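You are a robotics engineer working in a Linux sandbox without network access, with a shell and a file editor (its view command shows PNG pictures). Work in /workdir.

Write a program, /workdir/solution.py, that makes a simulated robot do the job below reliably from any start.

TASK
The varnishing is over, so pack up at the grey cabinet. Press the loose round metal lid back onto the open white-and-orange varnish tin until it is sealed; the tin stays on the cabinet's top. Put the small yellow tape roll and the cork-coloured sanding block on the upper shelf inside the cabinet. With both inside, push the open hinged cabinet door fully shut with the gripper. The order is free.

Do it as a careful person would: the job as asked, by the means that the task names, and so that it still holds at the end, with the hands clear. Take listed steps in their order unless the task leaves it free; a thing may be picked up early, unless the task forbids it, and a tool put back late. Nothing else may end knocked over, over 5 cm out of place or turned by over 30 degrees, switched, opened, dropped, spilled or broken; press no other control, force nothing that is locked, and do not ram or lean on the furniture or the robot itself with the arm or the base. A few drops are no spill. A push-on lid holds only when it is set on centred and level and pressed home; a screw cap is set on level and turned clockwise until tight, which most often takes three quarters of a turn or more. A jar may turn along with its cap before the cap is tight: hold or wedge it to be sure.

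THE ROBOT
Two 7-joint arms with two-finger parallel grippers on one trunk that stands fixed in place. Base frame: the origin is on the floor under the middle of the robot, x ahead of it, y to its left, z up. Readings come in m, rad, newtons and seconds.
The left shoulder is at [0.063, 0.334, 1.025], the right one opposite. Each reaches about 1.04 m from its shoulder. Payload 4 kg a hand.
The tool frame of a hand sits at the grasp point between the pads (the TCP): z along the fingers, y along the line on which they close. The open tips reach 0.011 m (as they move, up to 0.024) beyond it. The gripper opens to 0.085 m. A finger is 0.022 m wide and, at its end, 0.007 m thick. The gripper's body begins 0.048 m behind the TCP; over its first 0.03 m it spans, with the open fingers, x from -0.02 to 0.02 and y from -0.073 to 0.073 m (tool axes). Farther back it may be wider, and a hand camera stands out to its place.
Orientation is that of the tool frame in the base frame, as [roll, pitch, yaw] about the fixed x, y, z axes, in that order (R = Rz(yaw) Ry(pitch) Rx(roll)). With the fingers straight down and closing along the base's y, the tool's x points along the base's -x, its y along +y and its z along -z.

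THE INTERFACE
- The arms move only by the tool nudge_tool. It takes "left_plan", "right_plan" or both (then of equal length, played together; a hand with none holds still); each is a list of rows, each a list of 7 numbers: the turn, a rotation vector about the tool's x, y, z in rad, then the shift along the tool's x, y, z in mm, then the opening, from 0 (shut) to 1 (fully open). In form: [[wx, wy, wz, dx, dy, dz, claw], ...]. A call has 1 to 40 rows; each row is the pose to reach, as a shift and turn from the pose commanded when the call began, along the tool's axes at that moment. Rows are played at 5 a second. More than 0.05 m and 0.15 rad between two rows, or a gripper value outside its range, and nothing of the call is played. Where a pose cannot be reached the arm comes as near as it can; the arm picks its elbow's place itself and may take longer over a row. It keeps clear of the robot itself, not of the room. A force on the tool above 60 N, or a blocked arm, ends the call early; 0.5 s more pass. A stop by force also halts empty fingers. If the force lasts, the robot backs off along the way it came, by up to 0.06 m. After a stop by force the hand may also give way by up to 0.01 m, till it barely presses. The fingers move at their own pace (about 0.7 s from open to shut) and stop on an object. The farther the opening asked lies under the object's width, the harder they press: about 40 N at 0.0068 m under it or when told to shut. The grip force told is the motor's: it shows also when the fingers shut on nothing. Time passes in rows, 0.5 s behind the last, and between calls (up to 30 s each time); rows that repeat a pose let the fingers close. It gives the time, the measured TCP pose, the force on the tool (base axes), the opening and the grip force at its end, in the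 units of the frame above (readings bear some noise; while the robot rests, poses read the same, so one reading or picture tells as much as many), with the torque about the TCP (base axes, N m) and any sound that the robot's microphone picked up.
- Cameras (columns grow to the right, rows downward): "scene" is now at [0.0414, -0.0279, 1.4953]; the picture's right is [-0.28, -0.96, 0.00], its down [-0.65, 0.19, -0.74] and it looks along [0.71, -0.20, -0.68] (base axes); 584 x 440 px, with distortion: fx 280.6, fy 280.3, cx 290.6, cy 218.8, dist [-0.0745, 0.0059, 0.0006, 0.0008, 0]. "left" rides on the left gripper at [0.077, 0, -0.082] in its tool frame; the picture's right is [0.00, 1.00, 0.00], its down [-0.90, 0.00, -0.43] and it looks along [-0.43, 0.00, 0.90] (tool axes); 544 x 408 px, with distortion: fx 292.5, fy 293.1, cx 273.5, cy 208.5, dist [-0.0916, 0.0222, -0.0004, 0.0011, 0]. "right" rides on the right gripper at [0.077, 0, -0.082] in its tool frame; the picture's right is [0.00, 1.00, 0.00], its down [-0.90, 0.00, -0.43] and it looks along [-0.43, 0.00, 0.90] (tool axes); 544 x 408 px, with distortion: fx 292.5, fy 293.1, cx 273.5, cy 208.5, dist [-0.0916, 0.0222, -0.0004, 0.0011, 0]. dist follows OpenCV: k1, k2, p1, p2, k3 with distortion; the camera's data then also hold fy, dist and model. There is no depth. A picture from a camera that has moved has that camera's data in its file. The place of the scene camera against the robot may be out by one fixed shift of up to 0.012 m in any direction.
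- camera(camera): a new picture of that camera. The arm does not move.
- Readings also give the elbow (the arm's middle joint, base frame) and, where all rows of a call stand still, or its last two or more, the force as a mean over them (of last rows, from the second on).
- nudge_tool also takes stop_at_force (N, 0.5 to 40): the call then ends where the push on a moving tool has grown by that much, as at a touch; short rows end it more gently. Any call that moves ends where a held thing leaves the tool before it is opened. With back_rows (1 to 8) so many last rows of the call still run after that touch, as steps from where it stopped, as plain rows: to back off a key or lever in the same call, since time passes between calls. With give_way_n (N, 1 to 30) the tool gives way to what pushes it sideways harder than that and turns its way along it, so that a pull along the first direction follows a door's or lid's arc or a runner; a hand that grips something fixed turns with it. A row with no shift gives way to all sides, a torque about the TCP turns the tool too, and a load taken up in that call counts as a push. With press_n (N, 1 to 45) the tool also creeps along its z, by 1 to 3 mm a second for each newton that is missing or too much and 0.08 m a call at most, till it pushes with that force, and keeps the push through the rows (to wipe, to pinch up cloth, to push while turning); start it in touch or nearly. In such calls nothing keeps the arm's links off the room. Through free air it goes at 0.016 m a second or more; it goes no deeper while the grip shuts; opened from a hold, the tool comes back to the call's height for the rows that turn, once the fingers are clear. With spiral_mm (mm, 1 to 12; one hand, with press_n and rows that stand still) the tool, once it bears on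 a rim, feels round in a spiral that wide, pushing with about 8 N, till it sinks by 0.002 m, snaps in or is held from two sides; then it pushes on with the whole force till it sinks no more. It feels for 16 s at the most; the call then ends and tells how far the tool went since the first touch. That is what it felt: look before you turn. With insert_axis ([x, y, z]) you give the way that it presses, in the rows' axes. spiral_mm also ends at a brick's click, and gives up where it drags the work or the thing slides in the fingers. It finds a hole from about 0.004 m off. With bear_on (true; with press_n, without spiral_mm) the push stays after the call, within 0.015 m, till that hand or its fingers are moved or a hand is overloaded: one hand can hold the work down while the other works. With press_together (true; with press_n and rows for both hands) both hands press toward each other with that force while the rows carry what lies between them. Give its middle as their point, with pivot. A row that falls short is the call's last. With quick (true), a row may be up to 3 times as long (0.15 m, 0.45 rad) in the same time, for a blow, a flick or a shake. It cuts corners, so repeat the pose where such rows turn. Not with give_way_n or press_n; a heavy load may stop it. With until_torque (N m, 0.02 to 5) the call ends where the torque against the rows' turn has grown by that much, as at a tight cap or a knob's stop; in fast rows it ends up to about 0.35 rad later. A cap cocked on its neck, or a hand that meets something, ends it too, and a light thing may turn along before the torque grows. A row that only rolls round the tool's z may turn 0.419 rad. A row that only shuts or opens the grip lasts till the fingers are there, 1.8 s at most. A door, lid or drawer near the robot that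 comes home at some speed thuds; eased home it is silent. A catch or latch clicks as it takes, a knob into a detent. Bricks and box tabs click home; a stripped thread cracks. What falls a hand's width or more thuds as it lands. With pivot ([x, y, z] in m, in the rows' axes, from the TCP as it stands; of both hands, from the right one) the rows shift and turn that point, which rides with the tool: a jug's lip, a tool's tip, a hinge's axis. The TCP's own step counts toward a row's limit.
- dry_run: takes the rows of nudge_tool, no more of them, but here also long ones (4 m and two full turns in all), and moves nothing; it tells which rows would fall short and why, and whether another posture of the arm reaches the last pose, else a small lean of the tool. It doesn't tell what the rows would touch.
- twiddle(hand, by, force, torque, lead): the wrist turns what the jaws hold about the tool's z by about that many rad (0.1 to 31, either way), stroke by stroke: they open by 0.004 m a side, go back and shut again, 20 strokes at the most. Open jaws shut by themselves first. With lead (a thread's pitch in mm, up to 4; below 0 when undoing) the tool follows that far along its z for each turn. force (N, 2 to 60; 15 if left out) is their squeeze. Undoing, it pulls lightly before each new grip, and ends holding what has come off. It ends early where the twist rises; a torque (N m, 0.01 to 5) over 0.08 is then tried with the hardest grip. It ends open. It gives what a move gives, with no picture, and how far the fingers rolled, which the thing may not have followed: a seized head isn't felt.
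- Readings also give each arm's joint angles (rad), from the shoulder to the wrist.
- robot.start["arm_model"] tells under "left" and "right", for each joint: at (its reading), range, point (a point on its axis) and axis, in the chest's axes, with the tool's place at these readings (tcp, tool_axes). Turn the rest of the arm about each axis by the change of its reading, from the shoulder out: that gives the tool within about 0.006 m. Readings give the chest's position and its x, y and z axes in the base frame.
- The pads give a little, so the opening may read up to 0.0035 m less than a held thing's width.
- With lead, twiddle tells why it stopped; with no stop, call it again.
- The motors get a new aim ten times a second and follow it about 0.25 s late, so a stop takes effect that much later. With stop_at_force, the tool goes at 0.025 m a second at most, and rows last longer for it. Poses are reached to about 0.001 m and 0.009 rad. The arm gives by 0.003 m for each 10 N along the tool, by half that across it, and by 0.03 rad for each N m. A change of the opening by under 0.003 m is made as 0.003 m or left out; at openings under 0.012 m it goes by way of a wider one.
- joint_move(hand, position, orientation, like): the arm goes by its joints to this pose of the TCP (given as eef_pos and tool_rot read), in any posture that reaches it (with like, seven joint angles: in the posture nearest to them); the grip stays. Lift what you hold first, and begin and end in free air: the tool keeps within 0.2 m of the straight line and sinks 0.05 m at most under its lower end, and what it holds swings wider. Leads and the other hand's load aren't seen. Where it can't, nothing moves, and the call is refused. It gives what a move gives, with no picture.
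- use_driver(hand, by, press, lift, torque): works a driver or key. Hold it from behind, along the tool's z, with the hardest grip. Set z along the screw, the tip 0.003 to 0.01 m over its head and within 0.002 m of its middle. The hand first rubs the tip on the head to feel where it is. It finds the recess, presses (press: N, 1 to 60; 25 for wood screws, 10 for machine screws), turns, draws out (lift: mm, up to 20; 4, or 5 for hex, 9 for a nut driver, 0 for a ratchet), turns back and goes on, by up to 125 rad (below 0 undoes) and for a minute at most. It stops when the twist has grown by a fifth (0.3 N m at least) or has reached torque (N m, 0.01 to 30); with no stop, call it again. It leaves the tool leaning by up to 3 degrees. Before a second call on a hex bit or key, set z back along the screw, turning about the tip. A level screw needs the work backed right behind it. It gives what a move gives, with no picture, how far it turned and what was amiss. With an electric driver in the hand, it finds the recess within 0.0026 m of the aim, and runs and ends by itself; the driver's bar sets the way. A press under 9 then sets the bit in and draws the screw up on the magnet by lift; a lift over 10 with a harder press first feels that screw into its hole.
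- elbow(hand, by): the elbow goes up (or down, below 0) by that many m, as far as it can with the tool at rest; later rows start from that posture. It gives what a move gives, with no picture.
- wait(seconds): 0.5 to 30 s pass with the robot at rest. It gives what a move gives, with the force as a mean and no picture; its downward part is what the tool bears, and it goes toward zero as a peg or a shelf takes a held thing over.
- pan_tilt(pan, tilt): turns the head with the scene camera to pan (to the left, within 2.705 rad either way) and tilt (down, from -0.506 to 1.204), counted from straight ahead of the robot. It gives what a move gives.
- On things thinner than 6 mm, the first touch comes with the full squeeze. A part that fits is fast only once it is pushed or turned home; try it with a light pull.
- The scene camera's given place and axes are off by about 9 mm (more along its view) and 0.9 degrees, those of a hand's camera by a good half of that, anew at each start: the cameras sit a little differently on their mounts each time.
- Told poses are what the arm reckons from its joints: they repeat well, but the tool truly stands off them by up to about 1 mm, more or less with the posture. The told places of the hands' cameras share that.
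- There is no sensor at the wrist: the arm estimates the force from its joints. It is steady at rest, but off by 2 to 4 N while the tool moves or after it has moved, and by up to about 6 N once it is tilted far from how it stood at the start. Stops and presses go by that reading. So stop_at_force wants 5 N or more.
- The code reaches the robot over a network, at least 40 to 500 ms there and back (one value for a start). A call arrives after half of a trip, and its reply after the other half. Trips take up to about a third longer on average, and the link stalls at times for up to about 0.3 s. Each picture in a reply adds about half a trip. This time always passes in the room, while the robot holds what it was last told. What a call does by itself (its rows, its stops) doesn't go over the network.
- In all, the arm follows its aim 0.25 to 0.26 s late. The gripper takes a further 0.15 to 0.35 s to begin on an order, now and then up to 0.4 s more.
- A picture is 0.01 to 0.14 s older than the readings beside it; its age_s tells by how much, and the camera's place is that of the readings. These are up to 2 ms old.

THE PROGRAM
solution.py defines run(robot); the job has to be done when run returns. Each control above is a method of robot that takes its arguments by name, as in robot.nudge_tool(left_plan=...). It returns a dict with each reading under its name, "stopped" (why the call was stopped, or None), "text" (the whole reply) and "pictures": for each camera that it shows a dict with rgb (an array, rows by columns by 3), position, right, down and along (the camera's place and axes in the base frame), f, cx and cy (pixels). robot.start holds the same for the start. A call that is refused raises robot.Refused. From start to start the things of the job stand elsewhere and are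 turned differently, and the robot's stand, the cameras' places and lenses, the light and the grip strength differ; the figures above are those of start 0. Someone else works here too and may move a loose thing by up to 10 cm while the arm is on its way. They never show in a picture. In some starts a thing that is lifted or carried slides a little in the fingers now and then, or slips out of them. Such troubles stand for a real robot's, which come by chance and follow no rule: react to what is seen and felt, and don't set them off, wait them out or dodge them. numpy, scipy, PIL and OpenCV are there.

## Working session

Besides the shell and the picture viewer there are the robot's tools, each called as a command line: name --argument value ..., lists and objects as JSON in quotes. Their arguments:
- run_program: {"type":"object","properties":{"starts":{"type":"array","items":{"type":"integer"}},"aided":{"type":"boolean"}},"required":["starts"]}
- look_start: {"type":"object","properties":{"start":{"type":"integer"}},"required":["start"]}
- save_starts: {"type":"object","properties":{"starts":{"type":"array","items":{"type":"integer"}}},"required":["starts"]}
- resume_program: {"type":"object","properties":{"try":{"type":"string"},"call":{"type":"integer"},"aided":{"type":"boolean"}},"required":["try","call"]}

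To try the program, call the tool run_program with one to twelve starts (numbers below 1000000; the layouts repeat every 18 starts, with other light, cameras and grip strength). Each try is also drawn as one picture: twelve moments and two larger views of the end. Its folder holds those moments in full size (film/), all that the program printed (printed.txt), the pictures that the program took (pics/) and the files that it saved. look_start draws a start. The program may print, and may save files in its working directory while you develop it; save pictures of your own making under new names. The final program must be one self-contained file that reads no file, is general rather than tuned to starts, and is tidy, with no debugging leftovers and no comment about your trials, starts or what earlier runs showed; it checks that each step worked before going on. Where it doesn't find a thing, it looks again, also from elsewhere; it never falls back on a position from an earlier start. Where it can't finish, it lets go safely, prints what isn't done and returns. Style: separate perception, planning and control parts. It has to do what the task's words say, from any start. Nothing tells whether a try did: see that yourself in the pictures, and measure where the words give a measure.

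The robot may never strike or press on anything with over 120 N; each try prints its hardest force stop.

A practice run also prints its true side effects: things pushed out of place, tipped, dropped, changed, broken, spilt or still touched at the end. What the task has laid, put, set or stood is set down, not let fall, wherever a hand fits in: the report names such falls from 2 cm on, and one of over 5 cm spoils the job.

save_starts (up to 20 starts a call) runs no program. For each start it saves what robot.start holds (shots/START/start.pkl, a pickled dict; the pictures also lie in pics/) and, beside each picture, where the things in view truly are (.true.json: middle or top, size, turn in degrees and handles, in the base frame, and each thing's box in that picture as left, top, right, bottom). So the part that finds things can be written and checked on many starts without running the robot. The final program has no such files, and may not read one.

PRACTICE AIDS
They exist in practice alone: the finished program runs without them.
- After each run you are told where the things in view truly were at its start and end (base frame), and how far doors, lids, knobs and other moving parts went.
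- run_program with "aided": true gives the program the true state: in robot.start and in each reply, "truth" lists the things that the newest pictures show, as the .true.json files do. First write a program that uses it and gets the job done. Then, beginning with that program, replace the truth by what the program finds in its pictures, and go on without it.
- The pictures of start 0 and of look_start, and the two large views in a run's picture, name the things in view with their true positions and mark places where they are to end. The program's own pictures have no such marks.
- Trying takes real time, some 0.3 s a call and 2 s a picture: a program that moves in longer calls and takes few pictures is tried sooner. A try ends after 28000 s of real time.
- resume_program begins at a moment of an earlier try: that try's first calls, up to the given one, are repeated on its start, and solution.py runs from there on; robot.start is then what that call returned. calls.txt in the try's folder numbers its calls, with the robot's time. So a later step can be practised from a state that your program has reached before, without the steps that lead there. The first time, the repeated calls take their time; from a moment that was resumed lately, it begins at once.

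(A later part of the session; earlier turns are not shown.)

View /tmp/m0.png

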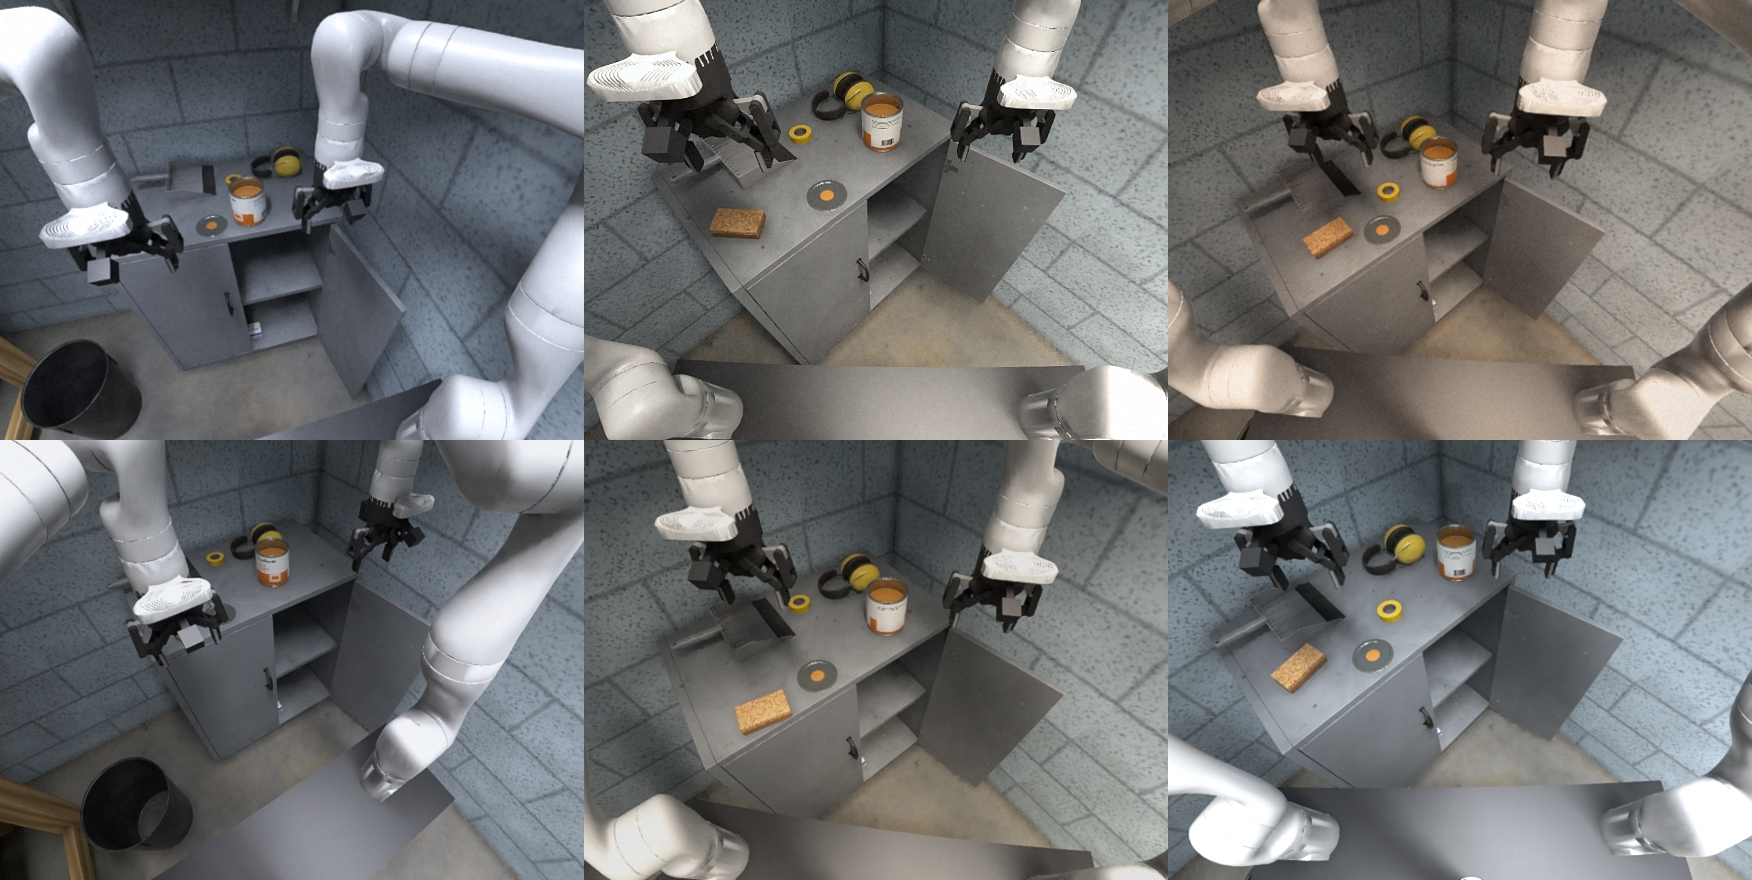

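View /tmp/m1.png

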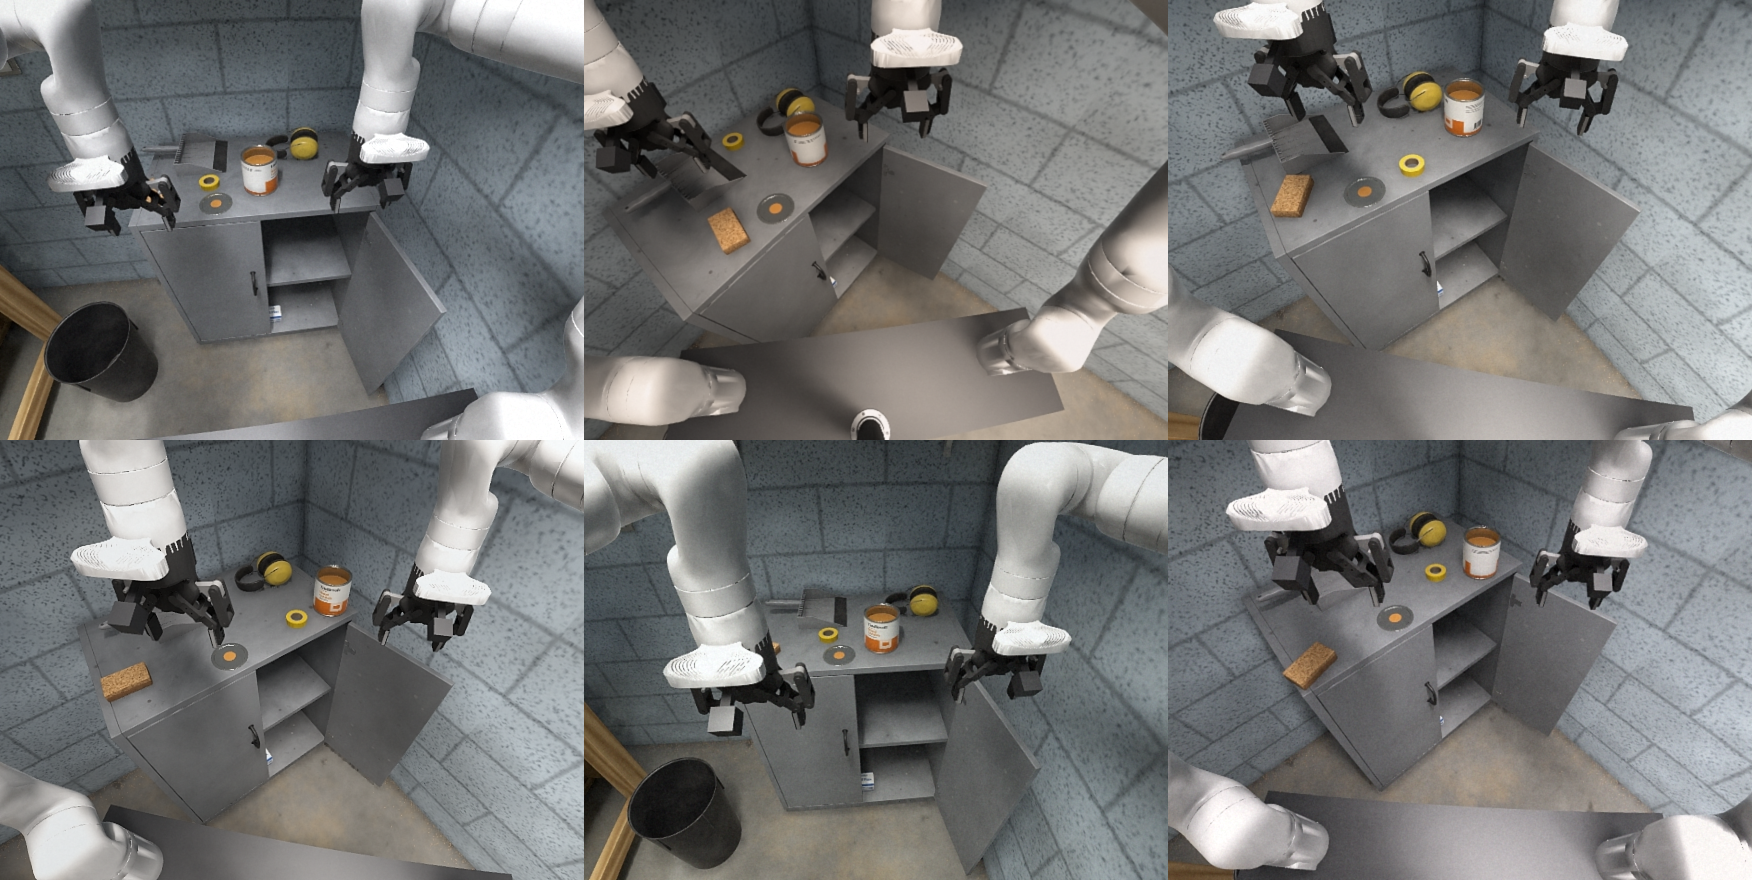

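View /tmp/m2.png

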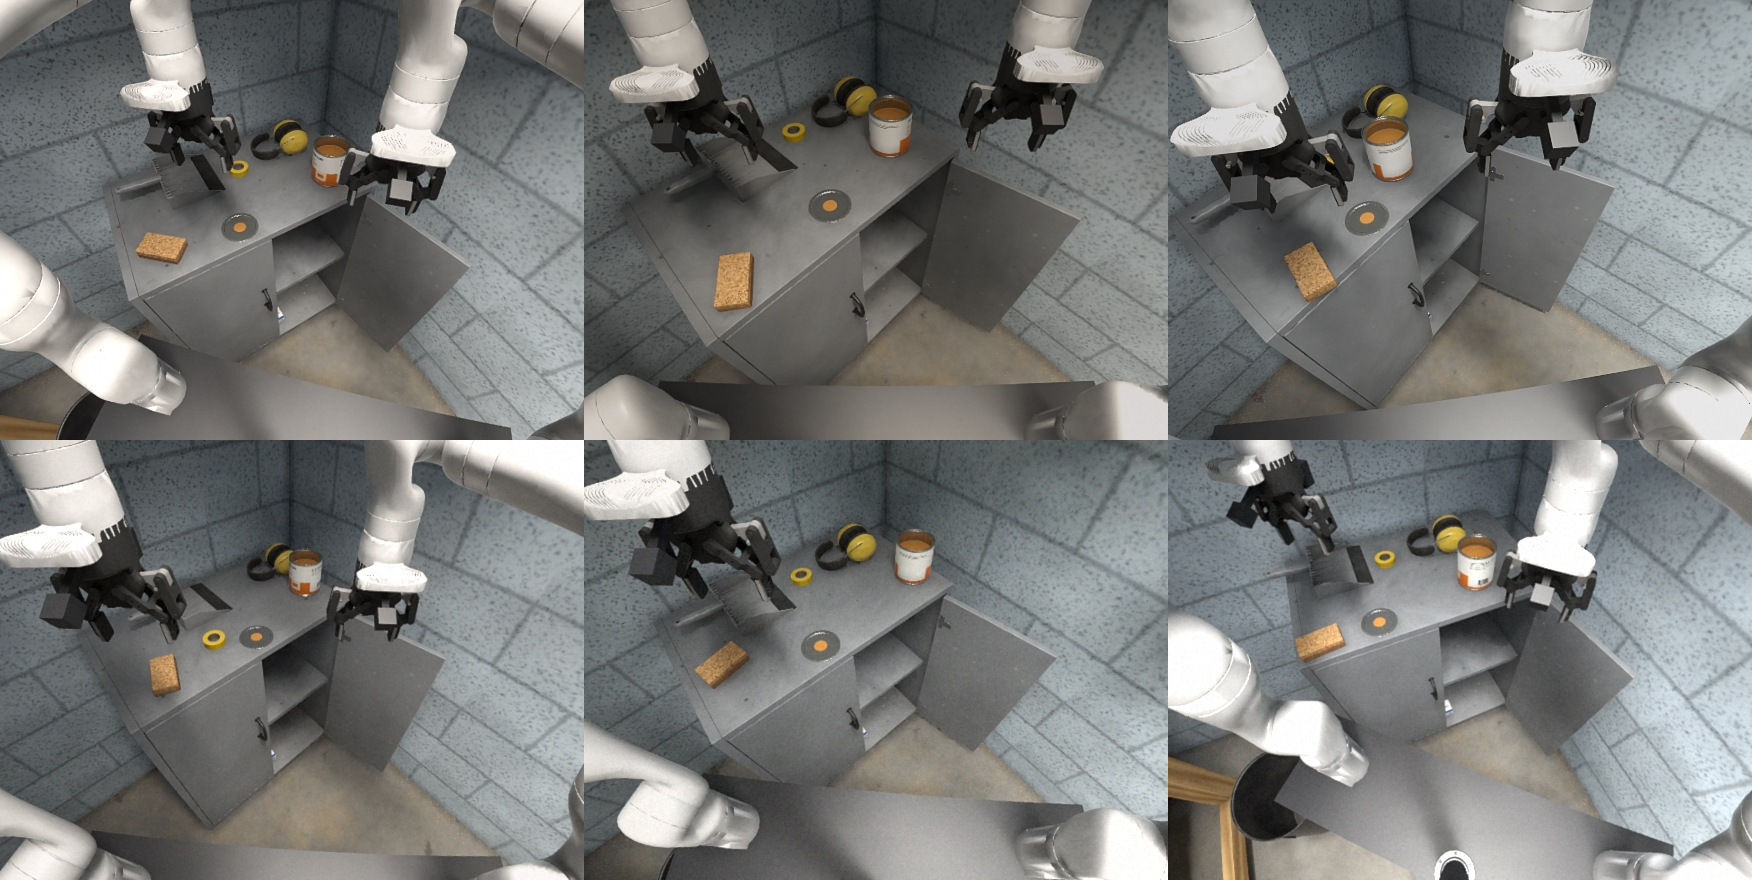

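save_starts --starts '[18,19,20,21,22,23,24,25,26,27,28,29,30,31,32,33,34,35]'

```text
shots/18: start.pkl, pics/000_scene.true.json, pics/000_right.true.json, pics/000_left.true.json
shots/19: start.pkl, pics/000_scene.true.json, pics/000_right.true.json, pics/000_left.true.json
shots/20: start.pkl, pics/000_scene.true.json, pics/000_right.true.json, pics/000_left.true.json
shots/21: start.pkl, pics/000_scene.true.json, pics/000_right.true.json, pics/000_left.true.json
shots/22: start.pkl, pics/000_scene.true.json, pics/000_right.true.json, pics/000_left.true.json
shots/23: start.pkl, pics/000_scene.true.json, pics/000_right.true.json, pics/000_left.true.json
shots/24: start.pkl, pics/000_scene.true.json, pics/000_right.true.json, pics/000_left.true.json
shots/25: start.pkl, pics/000_scene.true.json, pics/000_right.true.json, pics/000_left.true.json
shots/26: start.pkl, pics/000_scene.true.json, pics/000_right.true.json, pics/000_left.true.json
shots/27: start.pkl, pics/000_scene.true.json, pics/000_right.true.json, pics/000_left.true.json
shots/28: start.pkl, pics/000_scene.true.json, pics/000_right.true.json, pics/000_left.true.json
shots/29: start.pkl, pics/000_scene.true.json, pics/000_right.true.json, pics/000_left.true.json
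shots/30: start.pkl, pics/000_scene.true.json, pics/000_right.true.json, pics/000_left.true.json
shots/31: start.pkl, pics/000_scene.true.json, pics/000_right.true.json, pics/000_left.true.json
shots/32: start.pkl, pics/000_scene.true.json, pics/000_right.true.json, pics/000_left.true.json
shots/33: start.pkl, pics/000_scene.true.json, pics/000_right.true.json, pics/000_left.true.json
shots/34: start.pkl, pics/000_scene.true.json, pics/000_right.true.json, pics/000_left.true.json
shots/35: start.pkl, pics/000_scene.true.json, pics/000_right.true.json, pics/000_left.true.json
```

```bash
cd /workdir; cat > tab2.py <<'E'
import json,pickle,sys,numpy as np
def truth(s):
    th={}
    for c in ['scene','left','right']:
        for t in json.load(open(f'shots/{s}/pics/000_{c}.true.json'))['things']:
            th.setdefault(t['name'],t)
    return th
def cabframe(th):
    d=th['right grey cabinet door']; p=np.array(d['pivot'][:2]); c=np.array(d['centre'][:2])
    a=np.arctan2(*(c-p)[::-1])-np.arctan2(-0.022,-0.173)
    a=np.round(((np.degrees(a)+180)%360-180)/15)*15
    R=np.array([[np.cos(np.radians(a)),-np.sin(np.radians(a))],[np.sin(np.radians(a)),np.cos(np.radians(a))]])
    o=p+R@np.array([0,0.349])
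    return o,R,a
if __name__=='__main__':
  for s in map(int,sys.argv[1:]):
    th=truth(s); o,R,a=cabframe(th)
    f=lambda n: (np.round(R.T@(np.array(th[n]['centre'][:2])-o),3).tolist() if n in th else None)
    print(s,'yaw',a,'robot',np.round(R.T@-o,3),'tin',f('wood varnish tin'),'lid',f('lid'),'tape',f('insulating tape'),'block',f('sanding block'),(th['sanding block']['yaw']-a+90)%180-90,'pan',f('dustpan'),th['right grey cabinet door']['now'],[n for n in th if n not in('wood varnish tin','lid','insulating tape','sanding block','dustpan','right grey cabinet door','top grey cabinet shelf')])
E
python3 tab2.py $(seq 0 23)
```

```text
0 yaw 0.0 robot [-0.648  0.   ] tin [0.078, -0.083] lid [0.062, 0.041] tape [0.273, -0.055] block [0.077, 0.286] 37.0 pan None 100.0 []
1 yaw 45.0 robot [-0.398  0.35 ] tin [0.117, -0.164] lid [0.062, 0.077] tape [0.284, -0.007] block [0.13, 0.279] 43.0 pan None 100.0 []
2 yaw 45.0 robot [-0.398  0.25 ] tin [0.118, -0.157] lid [0.062, 0.088] tape [0.16, 0.002] block [0.124, 0.209] -88.0 pan [0.322, 0.207] 100.0 []
3 yaw 0.0 robot [-0.598  0.35 ] tin [0.132, -0.081] lid [0.062, 0.149] tape [0.331, 0.044] block [0.084, 0.267] 8.0 pan None 100.0 []
4 yaw 45.0 robot [-0.398  0.25 ] tin [0.107, -0.178] lid [0.062, 0.073] tape [0.319, -0.019] block [0.041, 0.221] 79.0 pan [0.322, 0.193] 100.0 []
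5 yaw 45.0 robot [-0.398  0.25 ] tin [0.137, -0.26] lid [0.062, 0.101] tape [0.139, -0.013] block [0.149, 0.244] -79.0 pan [0.322, 0.221] 100.0 []
6 yaw 0.0 robot [-0.648  0.   ] tin [0.133, -0.01] lid [0.062, 0.129] tape [0.155, 0.153] block [0.12, 0.325] 34.0 pan None 100.0 []
7 yaw 45.0 robot [-0.398  0.25 ] tin [0.134, -0.144] lid [0.062, 0.055] tape [0.362, -0.029] block [0.095, 0.175] -14.0 pan [0.322, 0.175] 100.0 []
8 yaw 45.0 robot [-0.499  0.25 ] tin [0.139, -0.201] lid [0.062, 0.141] tape [0.067, 0.007] block [0.134, 0.288] -35.0 pan None 100.0 []
9 yaw 45.0 robot [-0.499  0.25 ] tin [0.071, -0.316] lid [0.062, 0.044] tape [0.073, -0.187] block [0.124, 0.297] 86.0 pan None 100.0 []
10 yaw 0.0 robot [-0.748  0.   ] tin [0.11, -0.091] lid None tape [0.159, 0.078] block [0.069, 0.278] -30.0 pan None 100.0 []
11 yaw 45.0 robot [-0.498  0.35 ] tin [0.065, -0.243] lid [0.062, 0.078] tape [0.133, -0.121] block [0.056, 0.321] -71.0 pan None 100.0 []
12 yaw 45.0 robot [-0.448  0.2  ] tin [0.109, -0.263] lid [0.062, 0.065] tape [0.276, -0.031] block [0.093, 0.264] 48.0 pan [0.322, 0.185] 100.0 []
13 yaw 45.0 robot [-0.348  0.3  ] tin [0.14, -0.242] lid [0.089, 0.01] tape [0.357, -0.087] block [0.067, 0.268] -35.0 pan [0.346, 0.13] 100.0 []
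14 yaw 45.0 robot [-0.398  0.35 ] tin [0.134, -0.085] lid [0.062, 0.07] tape [0.269, -0.018] block [0.045, 0.234] -15.0 pan None 100.0 []
15 yaw 45.0 robot [-0.498  0.35 ] tin [0.154, -0.308] lid [0.062, -0.029] tape [0.125, 0.072] block [0.096, 0.238] -20.0 pan None 100.0 []
16 yaw 45.0 robot [-0.398  0.25 ] tin [0.113, -0.312] lid [0.062, 0.056] tape [0.312, -0.044] block [0.162, 0.271] -78.0 pan None 100.0 []
17 yaw 45.0 robot [-0.498  0.15 ] tin [0.115, -0.16] lid [0.062, 0.149] tape [0.301, 0.065] block [0.047, 0.305] -84.0 pan [0.322, 0.269] 100.0 []
18 yaw 0.0 robot [-0.648  0.   ] tin [0.078, -0.083] lid [0.062, 0.041] tape [0.273, -0.055] block [0.077, 0.286] 37.0 pan None 100.0 []
19 yaw 45.0 robot [-0.398  0.35 ] tin [0.117, -0.164] lid [0.062, 0.077] tape [0.284, -0.007] block [0.129, 0.278] 43.0 pan [0.322, 0.198] 100.0 []
20 yaw 45.0 robot [-0.398  0.25 ] tin [0.118, -0.157] lid [0.062, 0.088] tape [0.16, 0.002] block [0.124, 0.209] -88.0 pan [0.322, 0.207] 100.0 []
21 yaw 0.0 robot [-0.598  0.35 ] tin [0.132, -0.081] lid [0.062, 0.149] tape [0.331, 0.044] block [0.084, 0.267] 8.0 pan None 100.0 []
22 yaw 45.0 robot [-0.398  0.25 ] tin [0.107, -0.179] lid [0.062, 0.073] tape [0.319, -0.019] block [0.041, 0.221] 79.0 pan [0.322, 0.193] 100.0 []
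23 yaw 45.0 robot [-0.398  0.25 ] tin [0.137, -0.26] lid [0.062, 0.101] tape [0.139, -0.013] block [0.149, 0.244] -79.0 pan None 100.0 []
```

```bash
mkdir -p /workdir/dev && cd /workdir/dev && cat > base0.py <<'E'
import numpy as np, cv2, pickle
from scipy.spatial.transform import Rotation as Rot
np.set_printoptions(precision=4, suppress=True, linewidth=160)
def unit(v):
    v=np.asarray(v,float); return v/np.linalg.norm(v)
def frame(z,x):
    z=unit(z); x=np.asarray(x,float); x=unit(x-z*(x@z)); return np.column_stack([x,np.cross(z,x),z])
def aim(heading,pitch):
    "fingers along heading, pitch below the horizontal, camera on top"
    h=np.array([np.cos(heading),np.sin(heading),0]); up=np.array([0,0,1.])
    return frame(h*np.cos(pitch)-up*np.sin(pitch), h*np.sin(pitch)+up*np.cos(pitch))
class Bot:
    def __init__(s,robot):
        s.r=robot; s.last=robot.start; s.cmd={}; s.claw={}
        for h in('left','right'):
            s.cmd[h]=s.pose(h); w=s.last[h+'_gripper_width']; s.claw[h]=1.0 if w>0.08 else 0.0
        s.n=0
    def pose(s,h):
        return np.array(s.last[h+'_eef_pos']),Rot.from_euler('xyz',s.last[h+'_tool_rot']).as_matrix()
    def rows(s,h,poses,claw,step=0.04,turn=0.12):
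        p0,R0=s.cmd[h]; out=[]; p,R=p0,R0
        for q,Q in poses:
            q=np.asarray(q,float); rv=Rot.from_matrix(R.T@Q).as_rotvec()
            n=max(1,int(np.ceil(max(np.linalg.norm(q-p)/step,np.linalg.norm(rv)/turn)-1e-9)))
            for i in range(1,n+1):
                out.append((p+(q-p)*i/n,R@Rot.from_rotvec(rv*i/n).as_matrix()))
            p,R=q,Q
        return out
    def go(s,h,poses,claw=None,step=0.04,turn=0.12,hold=0,**kw):
        if claw is not None: s.claw[h]=claw
        path=s.rows(h,poses,claw,step,turn); path+= [path[-1]]*hold
        for k in range(0,len(path),40):
            p0,R0=s.cmd[h]; part=path[k:k+40]
            rows=[[*Rot.from_matrix(R0.T@Q).as_rotvec(),*(R0.T@(q-p0)*1000),s.claw[h]] for q,Q in part]
            rows=[[float(v) for v in r] for r in rows]
            s.last=s.r.nudge_tool(**{h+'_plan':rows},**kw)
            s.cmd[h]=part[-1]
            if s.last['stopped'] or kw: s.cmd[h]=s.pose(h)
            if s.last['stopped']: break
        s.say(h); return s.last
    def say(s,h):
        p,R=s.pose(h); c,C=s.cmd[h]
        print(h,'t',s.last['clock'],'p',p,'err',(p-c)*1000,round(np.linalg.norm(Rot.from_matrix(C.T@R).as_rotvec()),4),'F',s.last[h+'_contact_force'],'w',s.last[h+'_gripper_width'],s.last[h+'_gripper_force'],'q',s.last[h+'_joint angles'],'stop',s.last['stopped'])
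    def jm(s,h,p,R,like=None):
        kw={} if like is None else {'like':[float(v) for v in like]}
        s.last=s.r.joint_move(hand=h,position=[float(v) for v in p],orientation=[float(v) for v in Rot.from_matrix(R).as_euler('xyz')],**kw)
        s.cmd[h]=(np.array(p,float),R); s.say(h); return s.last
    def pic(s,cam,name=None):
        r=s.r.camera(camera=cam); p=r['pictures'][cam]
        s.n+=1; pickle.dump((p,r.get('truth')),open(f'{name or "p%02d"%s.n}.pkl','wb')); return p
E
cat > e1.py <<'E'
def run(robot):
    b=Bot(robot)
    print(robot.start.keys())
    lid=np.array([0.44,0.211,0.9035]); tin=np.array([0.653,0.077,1.017])
    for pan,tilt in[(-0.7,0.6),(0.0,0.0),(0.9,0.6),(0,1.2)]:
        r=robot.pan_tilt(pan=pan,tilt=tilt); print(list(r['pictures'].keys())); b.pic('scene')
    print(r['text'])
    R=aim(np.radians(0),np.radians(65))
    r=b.jm('left',lid+[0,0,0.2],R); print(r['text'])
    r=b.go('left',[(lid+[0,0,0.05],R)]); print(r['text'],list(r['pictures'].keys())); b.pic('left')
    R=aim(np.radians(20),np.radians(10))
    b.go('left',[(lid+[-0.07,-0.03,0.1],R),(lid+[-0.07,-0.03,0.0]+np.array([-0.02,-0.02,0]),R)]); b.pic('left')
    R=aim(np.radians(-20),np.radians(65))
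    b.go('left',[(lid+[-0.07,-0.03,0.2],R),(tin+[0,0,0.05],R)]); b.pic('left')
    R=aim(np.radians(-20),np.radians(0))
    b.go('left',[(tin+[-0.1,0.035,0.05],R),(tin+[-0.1,0.035,-0.03],R)]); b.pic('left')
    b.pic('scene')
E
cat base0.py e1.py > ../solution.py
```

```text
(no output)
```

run_program --starts '[2]' --aided true

```text
start 2: the program ran to its end; ended at 35 s after 18 calls; force stops 0; side effects: none; picture: runs/003_start2/film.png
truly, at the start (base frame, m): wood varnish tin middle [0.653, 0.077, 0.958], turned 8.0 degrees; insulating tape middle [0.57, 0.219, 0.909], turned 132.0 degrees; top grey cabinet shelf top [0.626, 0.272, 0.482], turned -45.0 degrees; sanding block middle [0.398, 0.34, 0.915], turned -43.0 degrees; right grey cabinet door middle [0.598, -0.28, 0.47], turned to 100.0 degrees (shut 0.0, open 105.0); lid middle [0.44, 0.211, 0.902], turned -45.0 degrees; dustpan middle [0.539, 0.479, 0.932], turned -45.0 degrees
truly, at the end (base frame, m): wood varnish tin middle [0.653, 0.077, 0.958], turned 8.0 degrees; insulating tape middle [0.57, 0.219, 0.909], turned 132.0 degrees; top grey cabinet shelf top [0.626, 0.272, 0.482], turned -45.0 degrees; sanding block middle [0.398, 0.34, 0.915], turned -43.0 degrees; right grey cabinet door middle [0.598, -0.28, 0.47], turned to 100.0 degrees (shut 0.0, open 105.0); lid middle [0.44, 0.211, 0.902], turned -45.0 degrees; ear defenders middle [0.8, 0.204, 0.941], turned 35.0 degrees; dustpan middle [0.539, 0.479, 0.932], turned -45.0 degrees
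truly, parts that move: right grey cabinet door turns from 0 (shut) to 105 (open) degrees: 100 at the start, 100 to 100 on the way, 100 at the end
es: [[1.0, 0.0, 0.0], [0.0, 1.0, 0.0], [0.0, 0.0, 1.0]]
head pan, tilt: [0.002, 1.199]
left t 16.4 p [0.4396 0.2112 1.1033] err [-0.4  0.2 -0.2] 0.0039 F [-0.1, -1.2, 1.7] w 0.0851 0.1 q [-1.361, -0.517, -1.121, 1.817, -0.597, 1.152, 0.332] stop None
clock: 16.4
left_eef_pos: [0.4396, 0.2112, 1.1033]
left_tool_rot: [-3.14, -0.435, -0.004]
left_contact_force: [-0.1, -1.2, 1.7]
left_torque: [0.09, 0.14, 0.12]
left_gripper_width: 0.0851
left_gripper_force: 0.1
left_joint angles: [-1.361, -0.517, -1.121, 1.817, -0.597, 1.152, 0.332]
left_elbow: [0.007, 0.124, 1.388]
right_eef_pos: [0.3635, -0.0975, 1.2048]
right_tool_rot: [3.141, 0.002, -3.14]
right_contact_force: [0.6, -0.3, 1.5]
right_torque: [-0.07, 0.09, 0.1]
right_gripper_width: 0.0851
right_gripper_force: 0.2
right_joint angles: [0.607, 0.187, -0.059, 1.141, 0.012, 1.815, 2.48]
right_elbow: [0.1269, -0.2901, 1.4379]
chest position: [-0.0001, 0.0, 1.0246]
chest axes: [[1.0, 0.0, 0.0], [0.0, 1.0, 0.0], [0.0, 0.0, 1.0]]
head pan, tilt: [0.002, 1.199]
left t 18.0 p [0.4404 0.2115 0.9541] err [0.4 0.5 0.6] 0.0039 F [1.3, 0.4, 0.9] w 0.0851 0.0 q [-1.588, -0.511, -1.538, 2.171, -0.834, 0.677, 0.529] stop None
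clock: 18.0
left_eef_pos: [0.4404, 0.2115, 0.9541]
left_tool_rot: [-3.14, -0.435, -0.004]
left_contact_force: [1.3, 0.4, 0.9]
left_torque: [-0.11, 0.18, -0.01]
left_gripper_width: 0.0851
left_gripper_force: 0.0
left_joint angles: [-1.588, -0.511, -1.538, 2.171, -0.834, 0.677, 0.529]
left_elbow: [0.0518, 0.1179, 1.3879]
right_eef_pos: [0.3634, -0.0975, 1.2049]
right_tool_rot: [3.141, 0.002, -3.14]
right_contact_force: [0.5, -0.1, 1.4]
right_torque: [-0.07, 0.06, 0.04]
right_gripper_width: 0.0851
right_gripper_force: 0.1
right_joint angles: [0.607, 0.185, -0.059, 1.141, 0.012, 1.813, 2.48]
right_elbow: [0.1269, -0.2901, 1.4379]
left joints allow a turn about the tool's z of: [3.491, -4.014]
chest position: [-0.0001, 0.0, 1.0246]
chest axes: [[1.0, 0.0, 0.0], [0.0, 1.0, 0.0], [0.0, 0.0, 1.0]]
head pan, tilt: [0.002, 1.199] []
left t 25.6 p [0.3697 0.1812 1.0037] err [ 19.7  20.2 100.2] 0.0049 F [2.3, 0.3, 0.5] w 0.0851 0.0 q [-1.335, -0.661, -2.574, 2.477, 1.393, 1.077, -3.007] stop None
left t 30.7 p [0.6711 0.096  1.1672] err [ 18.1  19.  100.2] 0.0056 F [0.3, 0.5, 1.3] w 0.0851 0.1 q [-0.051, 0.813, -1.419, 0.805, 1.098, 1.592, -0.44] stop None
left t 34.6 p [0.5715 0.131  1.0878] err [ 18.5  19.  100.8] 0.0087 F [1.5, 0.5, 0.2] w 0.0851 0.1 q [-0.438, 1.019, -1.337, 2.491, 2.953, 1.576, -2.14] stop None
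```

```bash
cd /workdir; ls runs/003_start2 runs/003_start2/pics; head -8 runs/003_start2/printed.txt; cat runs/003_start2/calls.txt | cut -c1-250
```

```text
runs/003_start2:
calls.txt
film
film.png
p01.pkl
p02.pkl
p03.pkl
p04.pkl
p05.pkl
p06.pkl
p07.pkl
p08.pkl
p09.pkl
pics
printed.txt
solution.py

runs/003_start2/pics:
000_left.json
000_left.png
000_right.json
000_right.png
000_scene.json
000_scene.png
002_scene.json
002_scene.png
004_scene.json
004_scene.png
006_scene.json
006_scene.png
008_scene.json
008_scene.png
012_left.json
012_left.png
015_left.json
015_left.png
018_left.json
018_left.png
020_left.json
020_left.png
021_scene.json
021_scene.png
dict_keys(['stopped', 'text', 'clock', 'left_eef_pos', 'left_tool_rot', 'left_contact_force', 'left_torque', 'left_gripper_width', 'left_gripper_force', 'left_joint angles', 'left_elbow', 'right_eef_pos', 'right_tool_rot', 'right_contact_force', 'right_torque', 'right_gripper_width', 'right_gripper_force', 'right_joint angles', 'right_elbow', 'chest position', 'chest axes', 'head pan, tilt', 'truth', 'pictures', 'arm_model'])
[]
[]
[]
[]
clock: 8.1
left_eef_pos: [0.402, 0.2229, 1.1736]
left_tool_rot: [3.142, 0.0, -3.142]
1 1.7 s pan_tilt
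2 1.9 s camera
3 3.7 s pan_tilt
4 4.0 s camera
5 5.9 s pan_tilt
6 6.2 s camera
7 8.1 s pan_tilt
8 8.3 s camera
9 16.4 s joint_move
10 18.0 s nudge_tool
11 18.2 s camera
12 25.6 s nudge_tool
13 25.8 s camera
14 30.7 s nudge_tool
15 30.9 s camera
16 34.6 s nudge_tool
17 34.9 s camera
18 35.2 s camera
```

View /workdir/runs/003_start2/film.png

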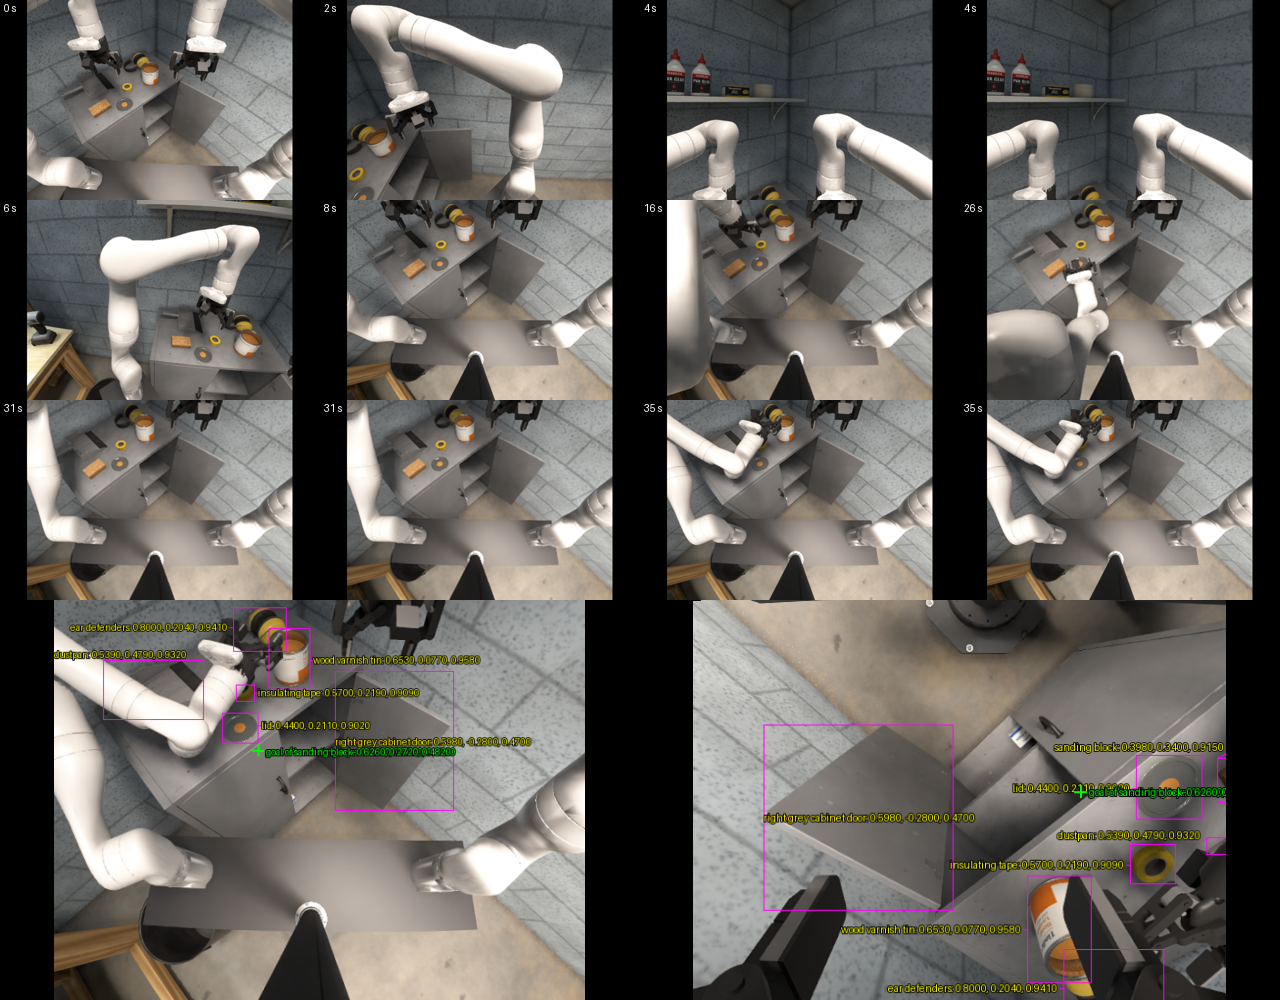

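```bash
cd /workdir; cat > dev/mont.py <<'E'
import sys
from PIL import Image
out=sys.argv[1]; cols=int(sys.argv[2]); sc=float(sys.argv[3]); fs=sys.argv[4:]
ims=[Image.open(f).convert('RGB') for f in fs]
ims=[i.resize((int(i.width*sc),int(i.height*sc)),Image.LANCZOS) for i in ims]
w=max(i.width for i in ims); h=max(i.height for i in ims); rows=(len(ims)+cols-1)//cols
m=Image.new('RGB',(w*cols,h*rows))
for k,i in enumerate(ims): m.paste(i,((k%cols)*w,(k//cols)*h))
m.save(out)
E
python3 dev/mont.py /tmp/m.png 2 1.4 runs/003_start2/pics/0{12,15,18,20}_left.png
```

```text
(no output)
```

View /tmp/m.png

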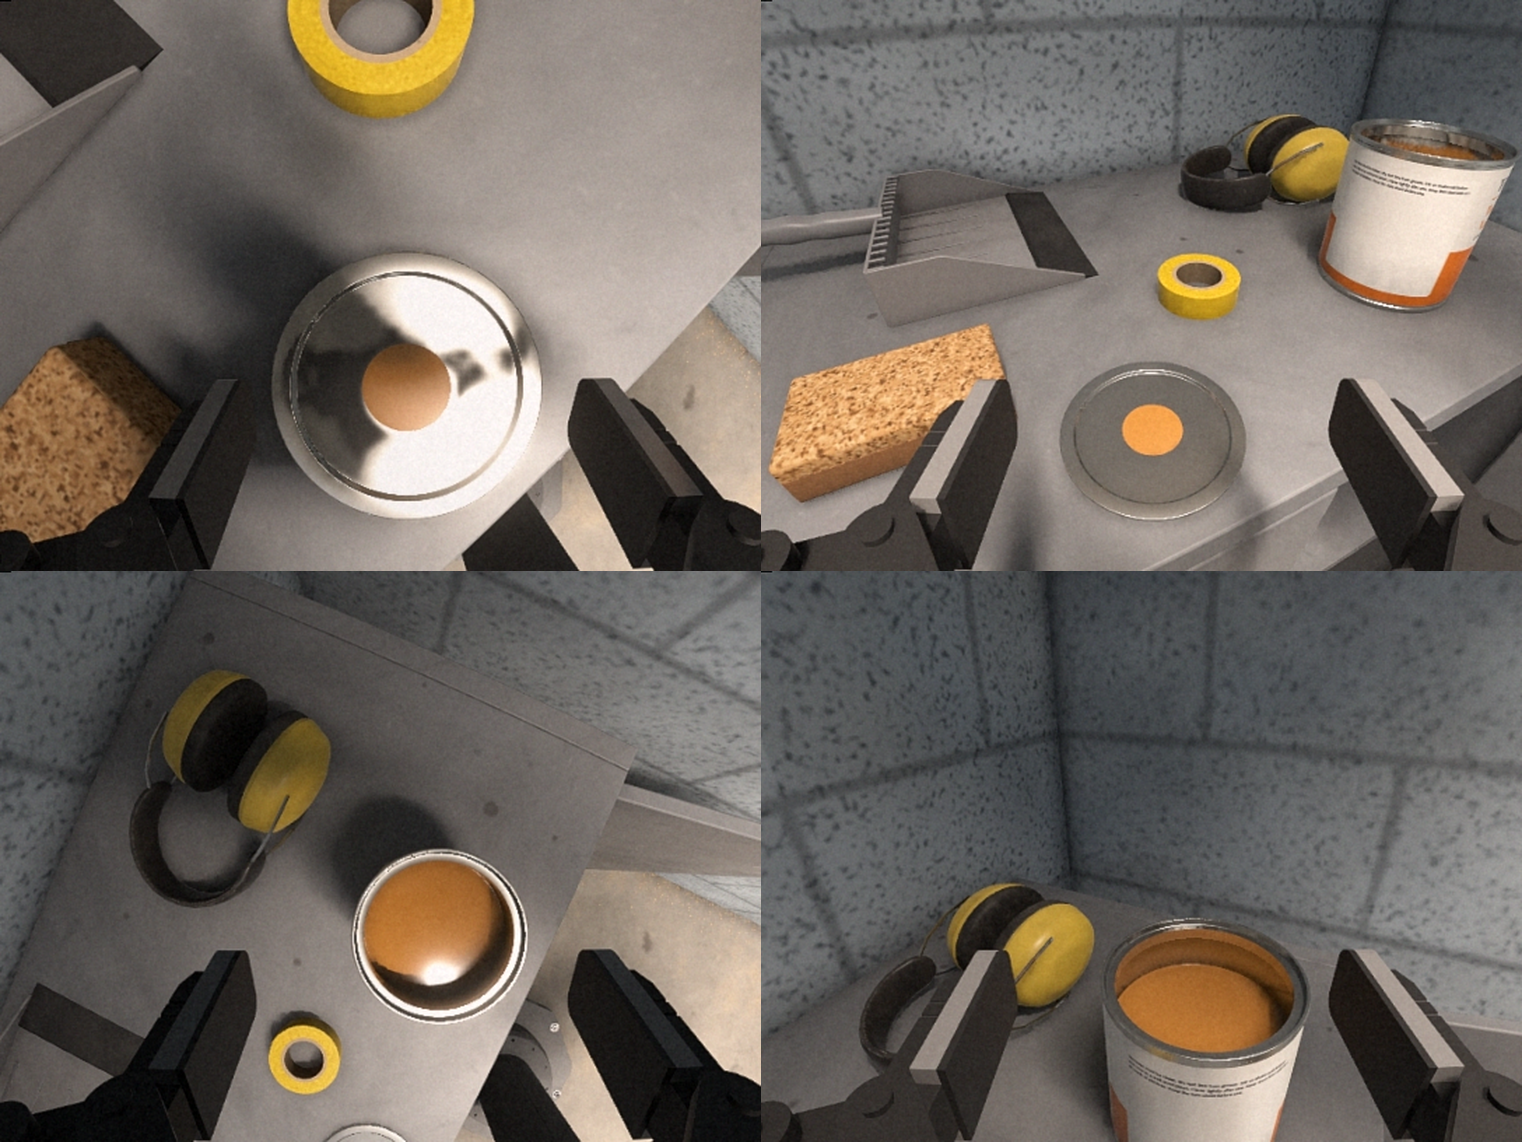

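```bash
cd /workdir/dev; cat > geo.py <<'E'
import numpy as np, cv2, pickle, json, sys
sys.path.insert(0,'/workdir')
def load(path):
    j=json.load(open(path+'.json')); j['rgb']=cv2.imread(path+'.png')[...,::-1].copy()
    for k in('position','right','down','along','dist'): j[k]=np.array(j[k],float)
    return j
def proj(p,X):
    R=np.array([p['right'],p['down'],p['along']]); Y=(np.asarray(X,float)-p['position'])@R.T
    x,y=Y[...,0]/Y[...,2],Y[...,1]/Y[...,2]; k1,k2,p1,p2,k3=p['dist']; r=x*x+y*y; d=1+k1*r+k2*r*r
    return np.stack([p['f']*(x*d+2*p1*x*y+p2*(r+2*x*x))+p['cx'],p['fy']*(y*d+p1*(r+2*y*y)+2*p2*x*y)+p['cy']],-1),(Y[...,2]>0.02)&(r<2.5)
def ray(p,uv):
    K=np.array([[p['f'],0,p['cx']],[0,p['fy'],p['cy']],[0,0,1]])
    n=cv2.undistortPointsIter(np.asarray(uv,float).reshape(-1,1,2),K,p['dist'],None,None,(3,30,1e-9)).reshape(-1,2)
    return np.c_[n,np.ones(len(n))]@np.array([p['right'],p['down'],p['along']])
def hit(p,uv,axis,val,o,R):
    R3=np.eye(3); R3[:2,:2]=R; c=R3.T@(p['position']-np.r_[o,0]); d=ray(p,uv)@R3
    return c+d*((val-c[axis])/d[:,axis])[:,None]
def ortho(p,o,R,axis,val,ra,rb,res):
    "picture laid on a plane of the cabinet frame; columns: ra, rows: rb"
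    a=np.arange(ra[0],ra[1],res*np.sign(ra[1]-ra[0])); b=np.arange(rb[0],rb[1],res*np.sign(rb[1]-rb[0])); A,B=np.meshgrid(a,b)
    X={2:np.stack([B,A,A*0+val],-1),0:np.stack([A*0+val,A,B],-1),1:np.stack([A,A*0+val,B],-1)}[axis]
    R3=np.eye(3); R3[:2,:2]=R; uv,ok=proj(p,X@R3.T+np.r_[o,0]); uv[~ok]=-5
    im=cv2.remap(p['rgb'],uv[...,0].astype('f4'),uv[...,1].astype('f4'),cv2.INTER_CUBIC)
    for v in np.arange(-2,2,0.1):
        i=int(round((v-ra[0])/(a[1]-a[0]))); j=int(round((v-rb[0])/(b[1]-b[0])))
        if 0<=i<len(a): cv2.line(im,(i,0),(i,8),(255,0,0)); cv2.putText(im,'%.1f'%v,(i-10,20),0,0.35,(255,255,0))
        if 0<=j<len(b): cv2.line(im,(0,j),(8,j),(255,0,0)); cv2.putText(im,'%.1f'%v,(10,j+4),0,0.35,(255,255,0))
    return im
E
cd ..; python3 - <<'E'
import sys; sys.path.insert(0,'dev')
from geo import *; from tab2 import *
ims=[]
for s,f,z in[(2,'runs/003_start2/pics/008_scene',0.9),(2,'runs/003_start2/pics/008_scene',0.0),(0,'shots/0/pics/000_right',0.0),(6,'shots/6/pics/000_left',0.0)]:
    o,R,a=cabframe(truth(s)); p=load(f)
    ims.append(ortho(p,o,R,2,z,(1.0,-0.8),(0.6,-0.9),0.003))
m=np.vstack([np.hstack(ims[:2]),np.hstack(ims[2:])]); cv2.imwrite('/tmp/m.png',m[...,::-1])
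E
```

```text
(no output)
```

View /tmp/m.png

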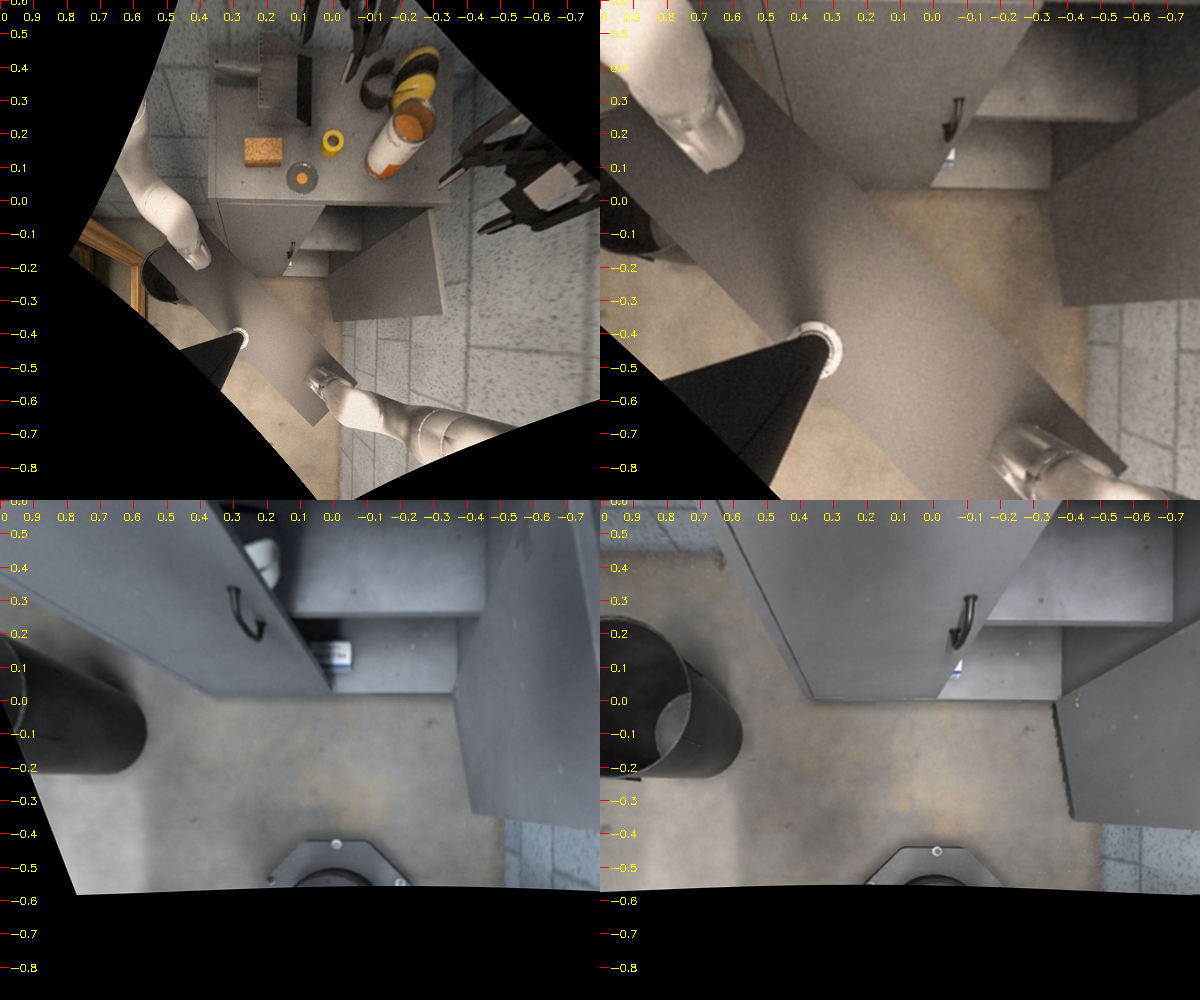

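```bash
cd /workdir; python3 - <<'E'
import sys; sys.path.insert(0,'dev')
from geo import *; from tab2 import *
o,R,a=cabframe(truth(2)); d='runs/003_start2/pics/'
ims=[ortho(load(d+'004_scene'),o,R,0,0.455,(0.9,-0.6),(2.0,0.8),0.003),
ortho(load(d+'006_scene'),o,R,0,0.455,(0.9,-0.6),(2.0,0.8),0.003),
ortho(load(d+'008_scene'),np.zeros(2),np.eye(2),2,0.74,(0.75,-0.75),(0.6,-0.6),0.003),
ortho(load(d+'006_scene'),o,R,2,0.9,(1.5,0.0),(0.5,-0.7),0.003)]
ims=[i[:400,:500] for i in ims]
m=np.vstack([np.hstack(ims[:2]),np.hstack(ims[2:])]); cv2.imwrite('/tmp/m.png',m[...,::-1])
print(load(d+'004_scene')['position'],load(d+'008_scene')['position'],load(d+'006_scene')['position'])
E
```

```text
[ 5.8800e-02 -1.0000e-04  1.5796e+00] [8.9000e-03 1.0000e-04 1.4569e+00] [0.0116 0.0854 1.5107]
```

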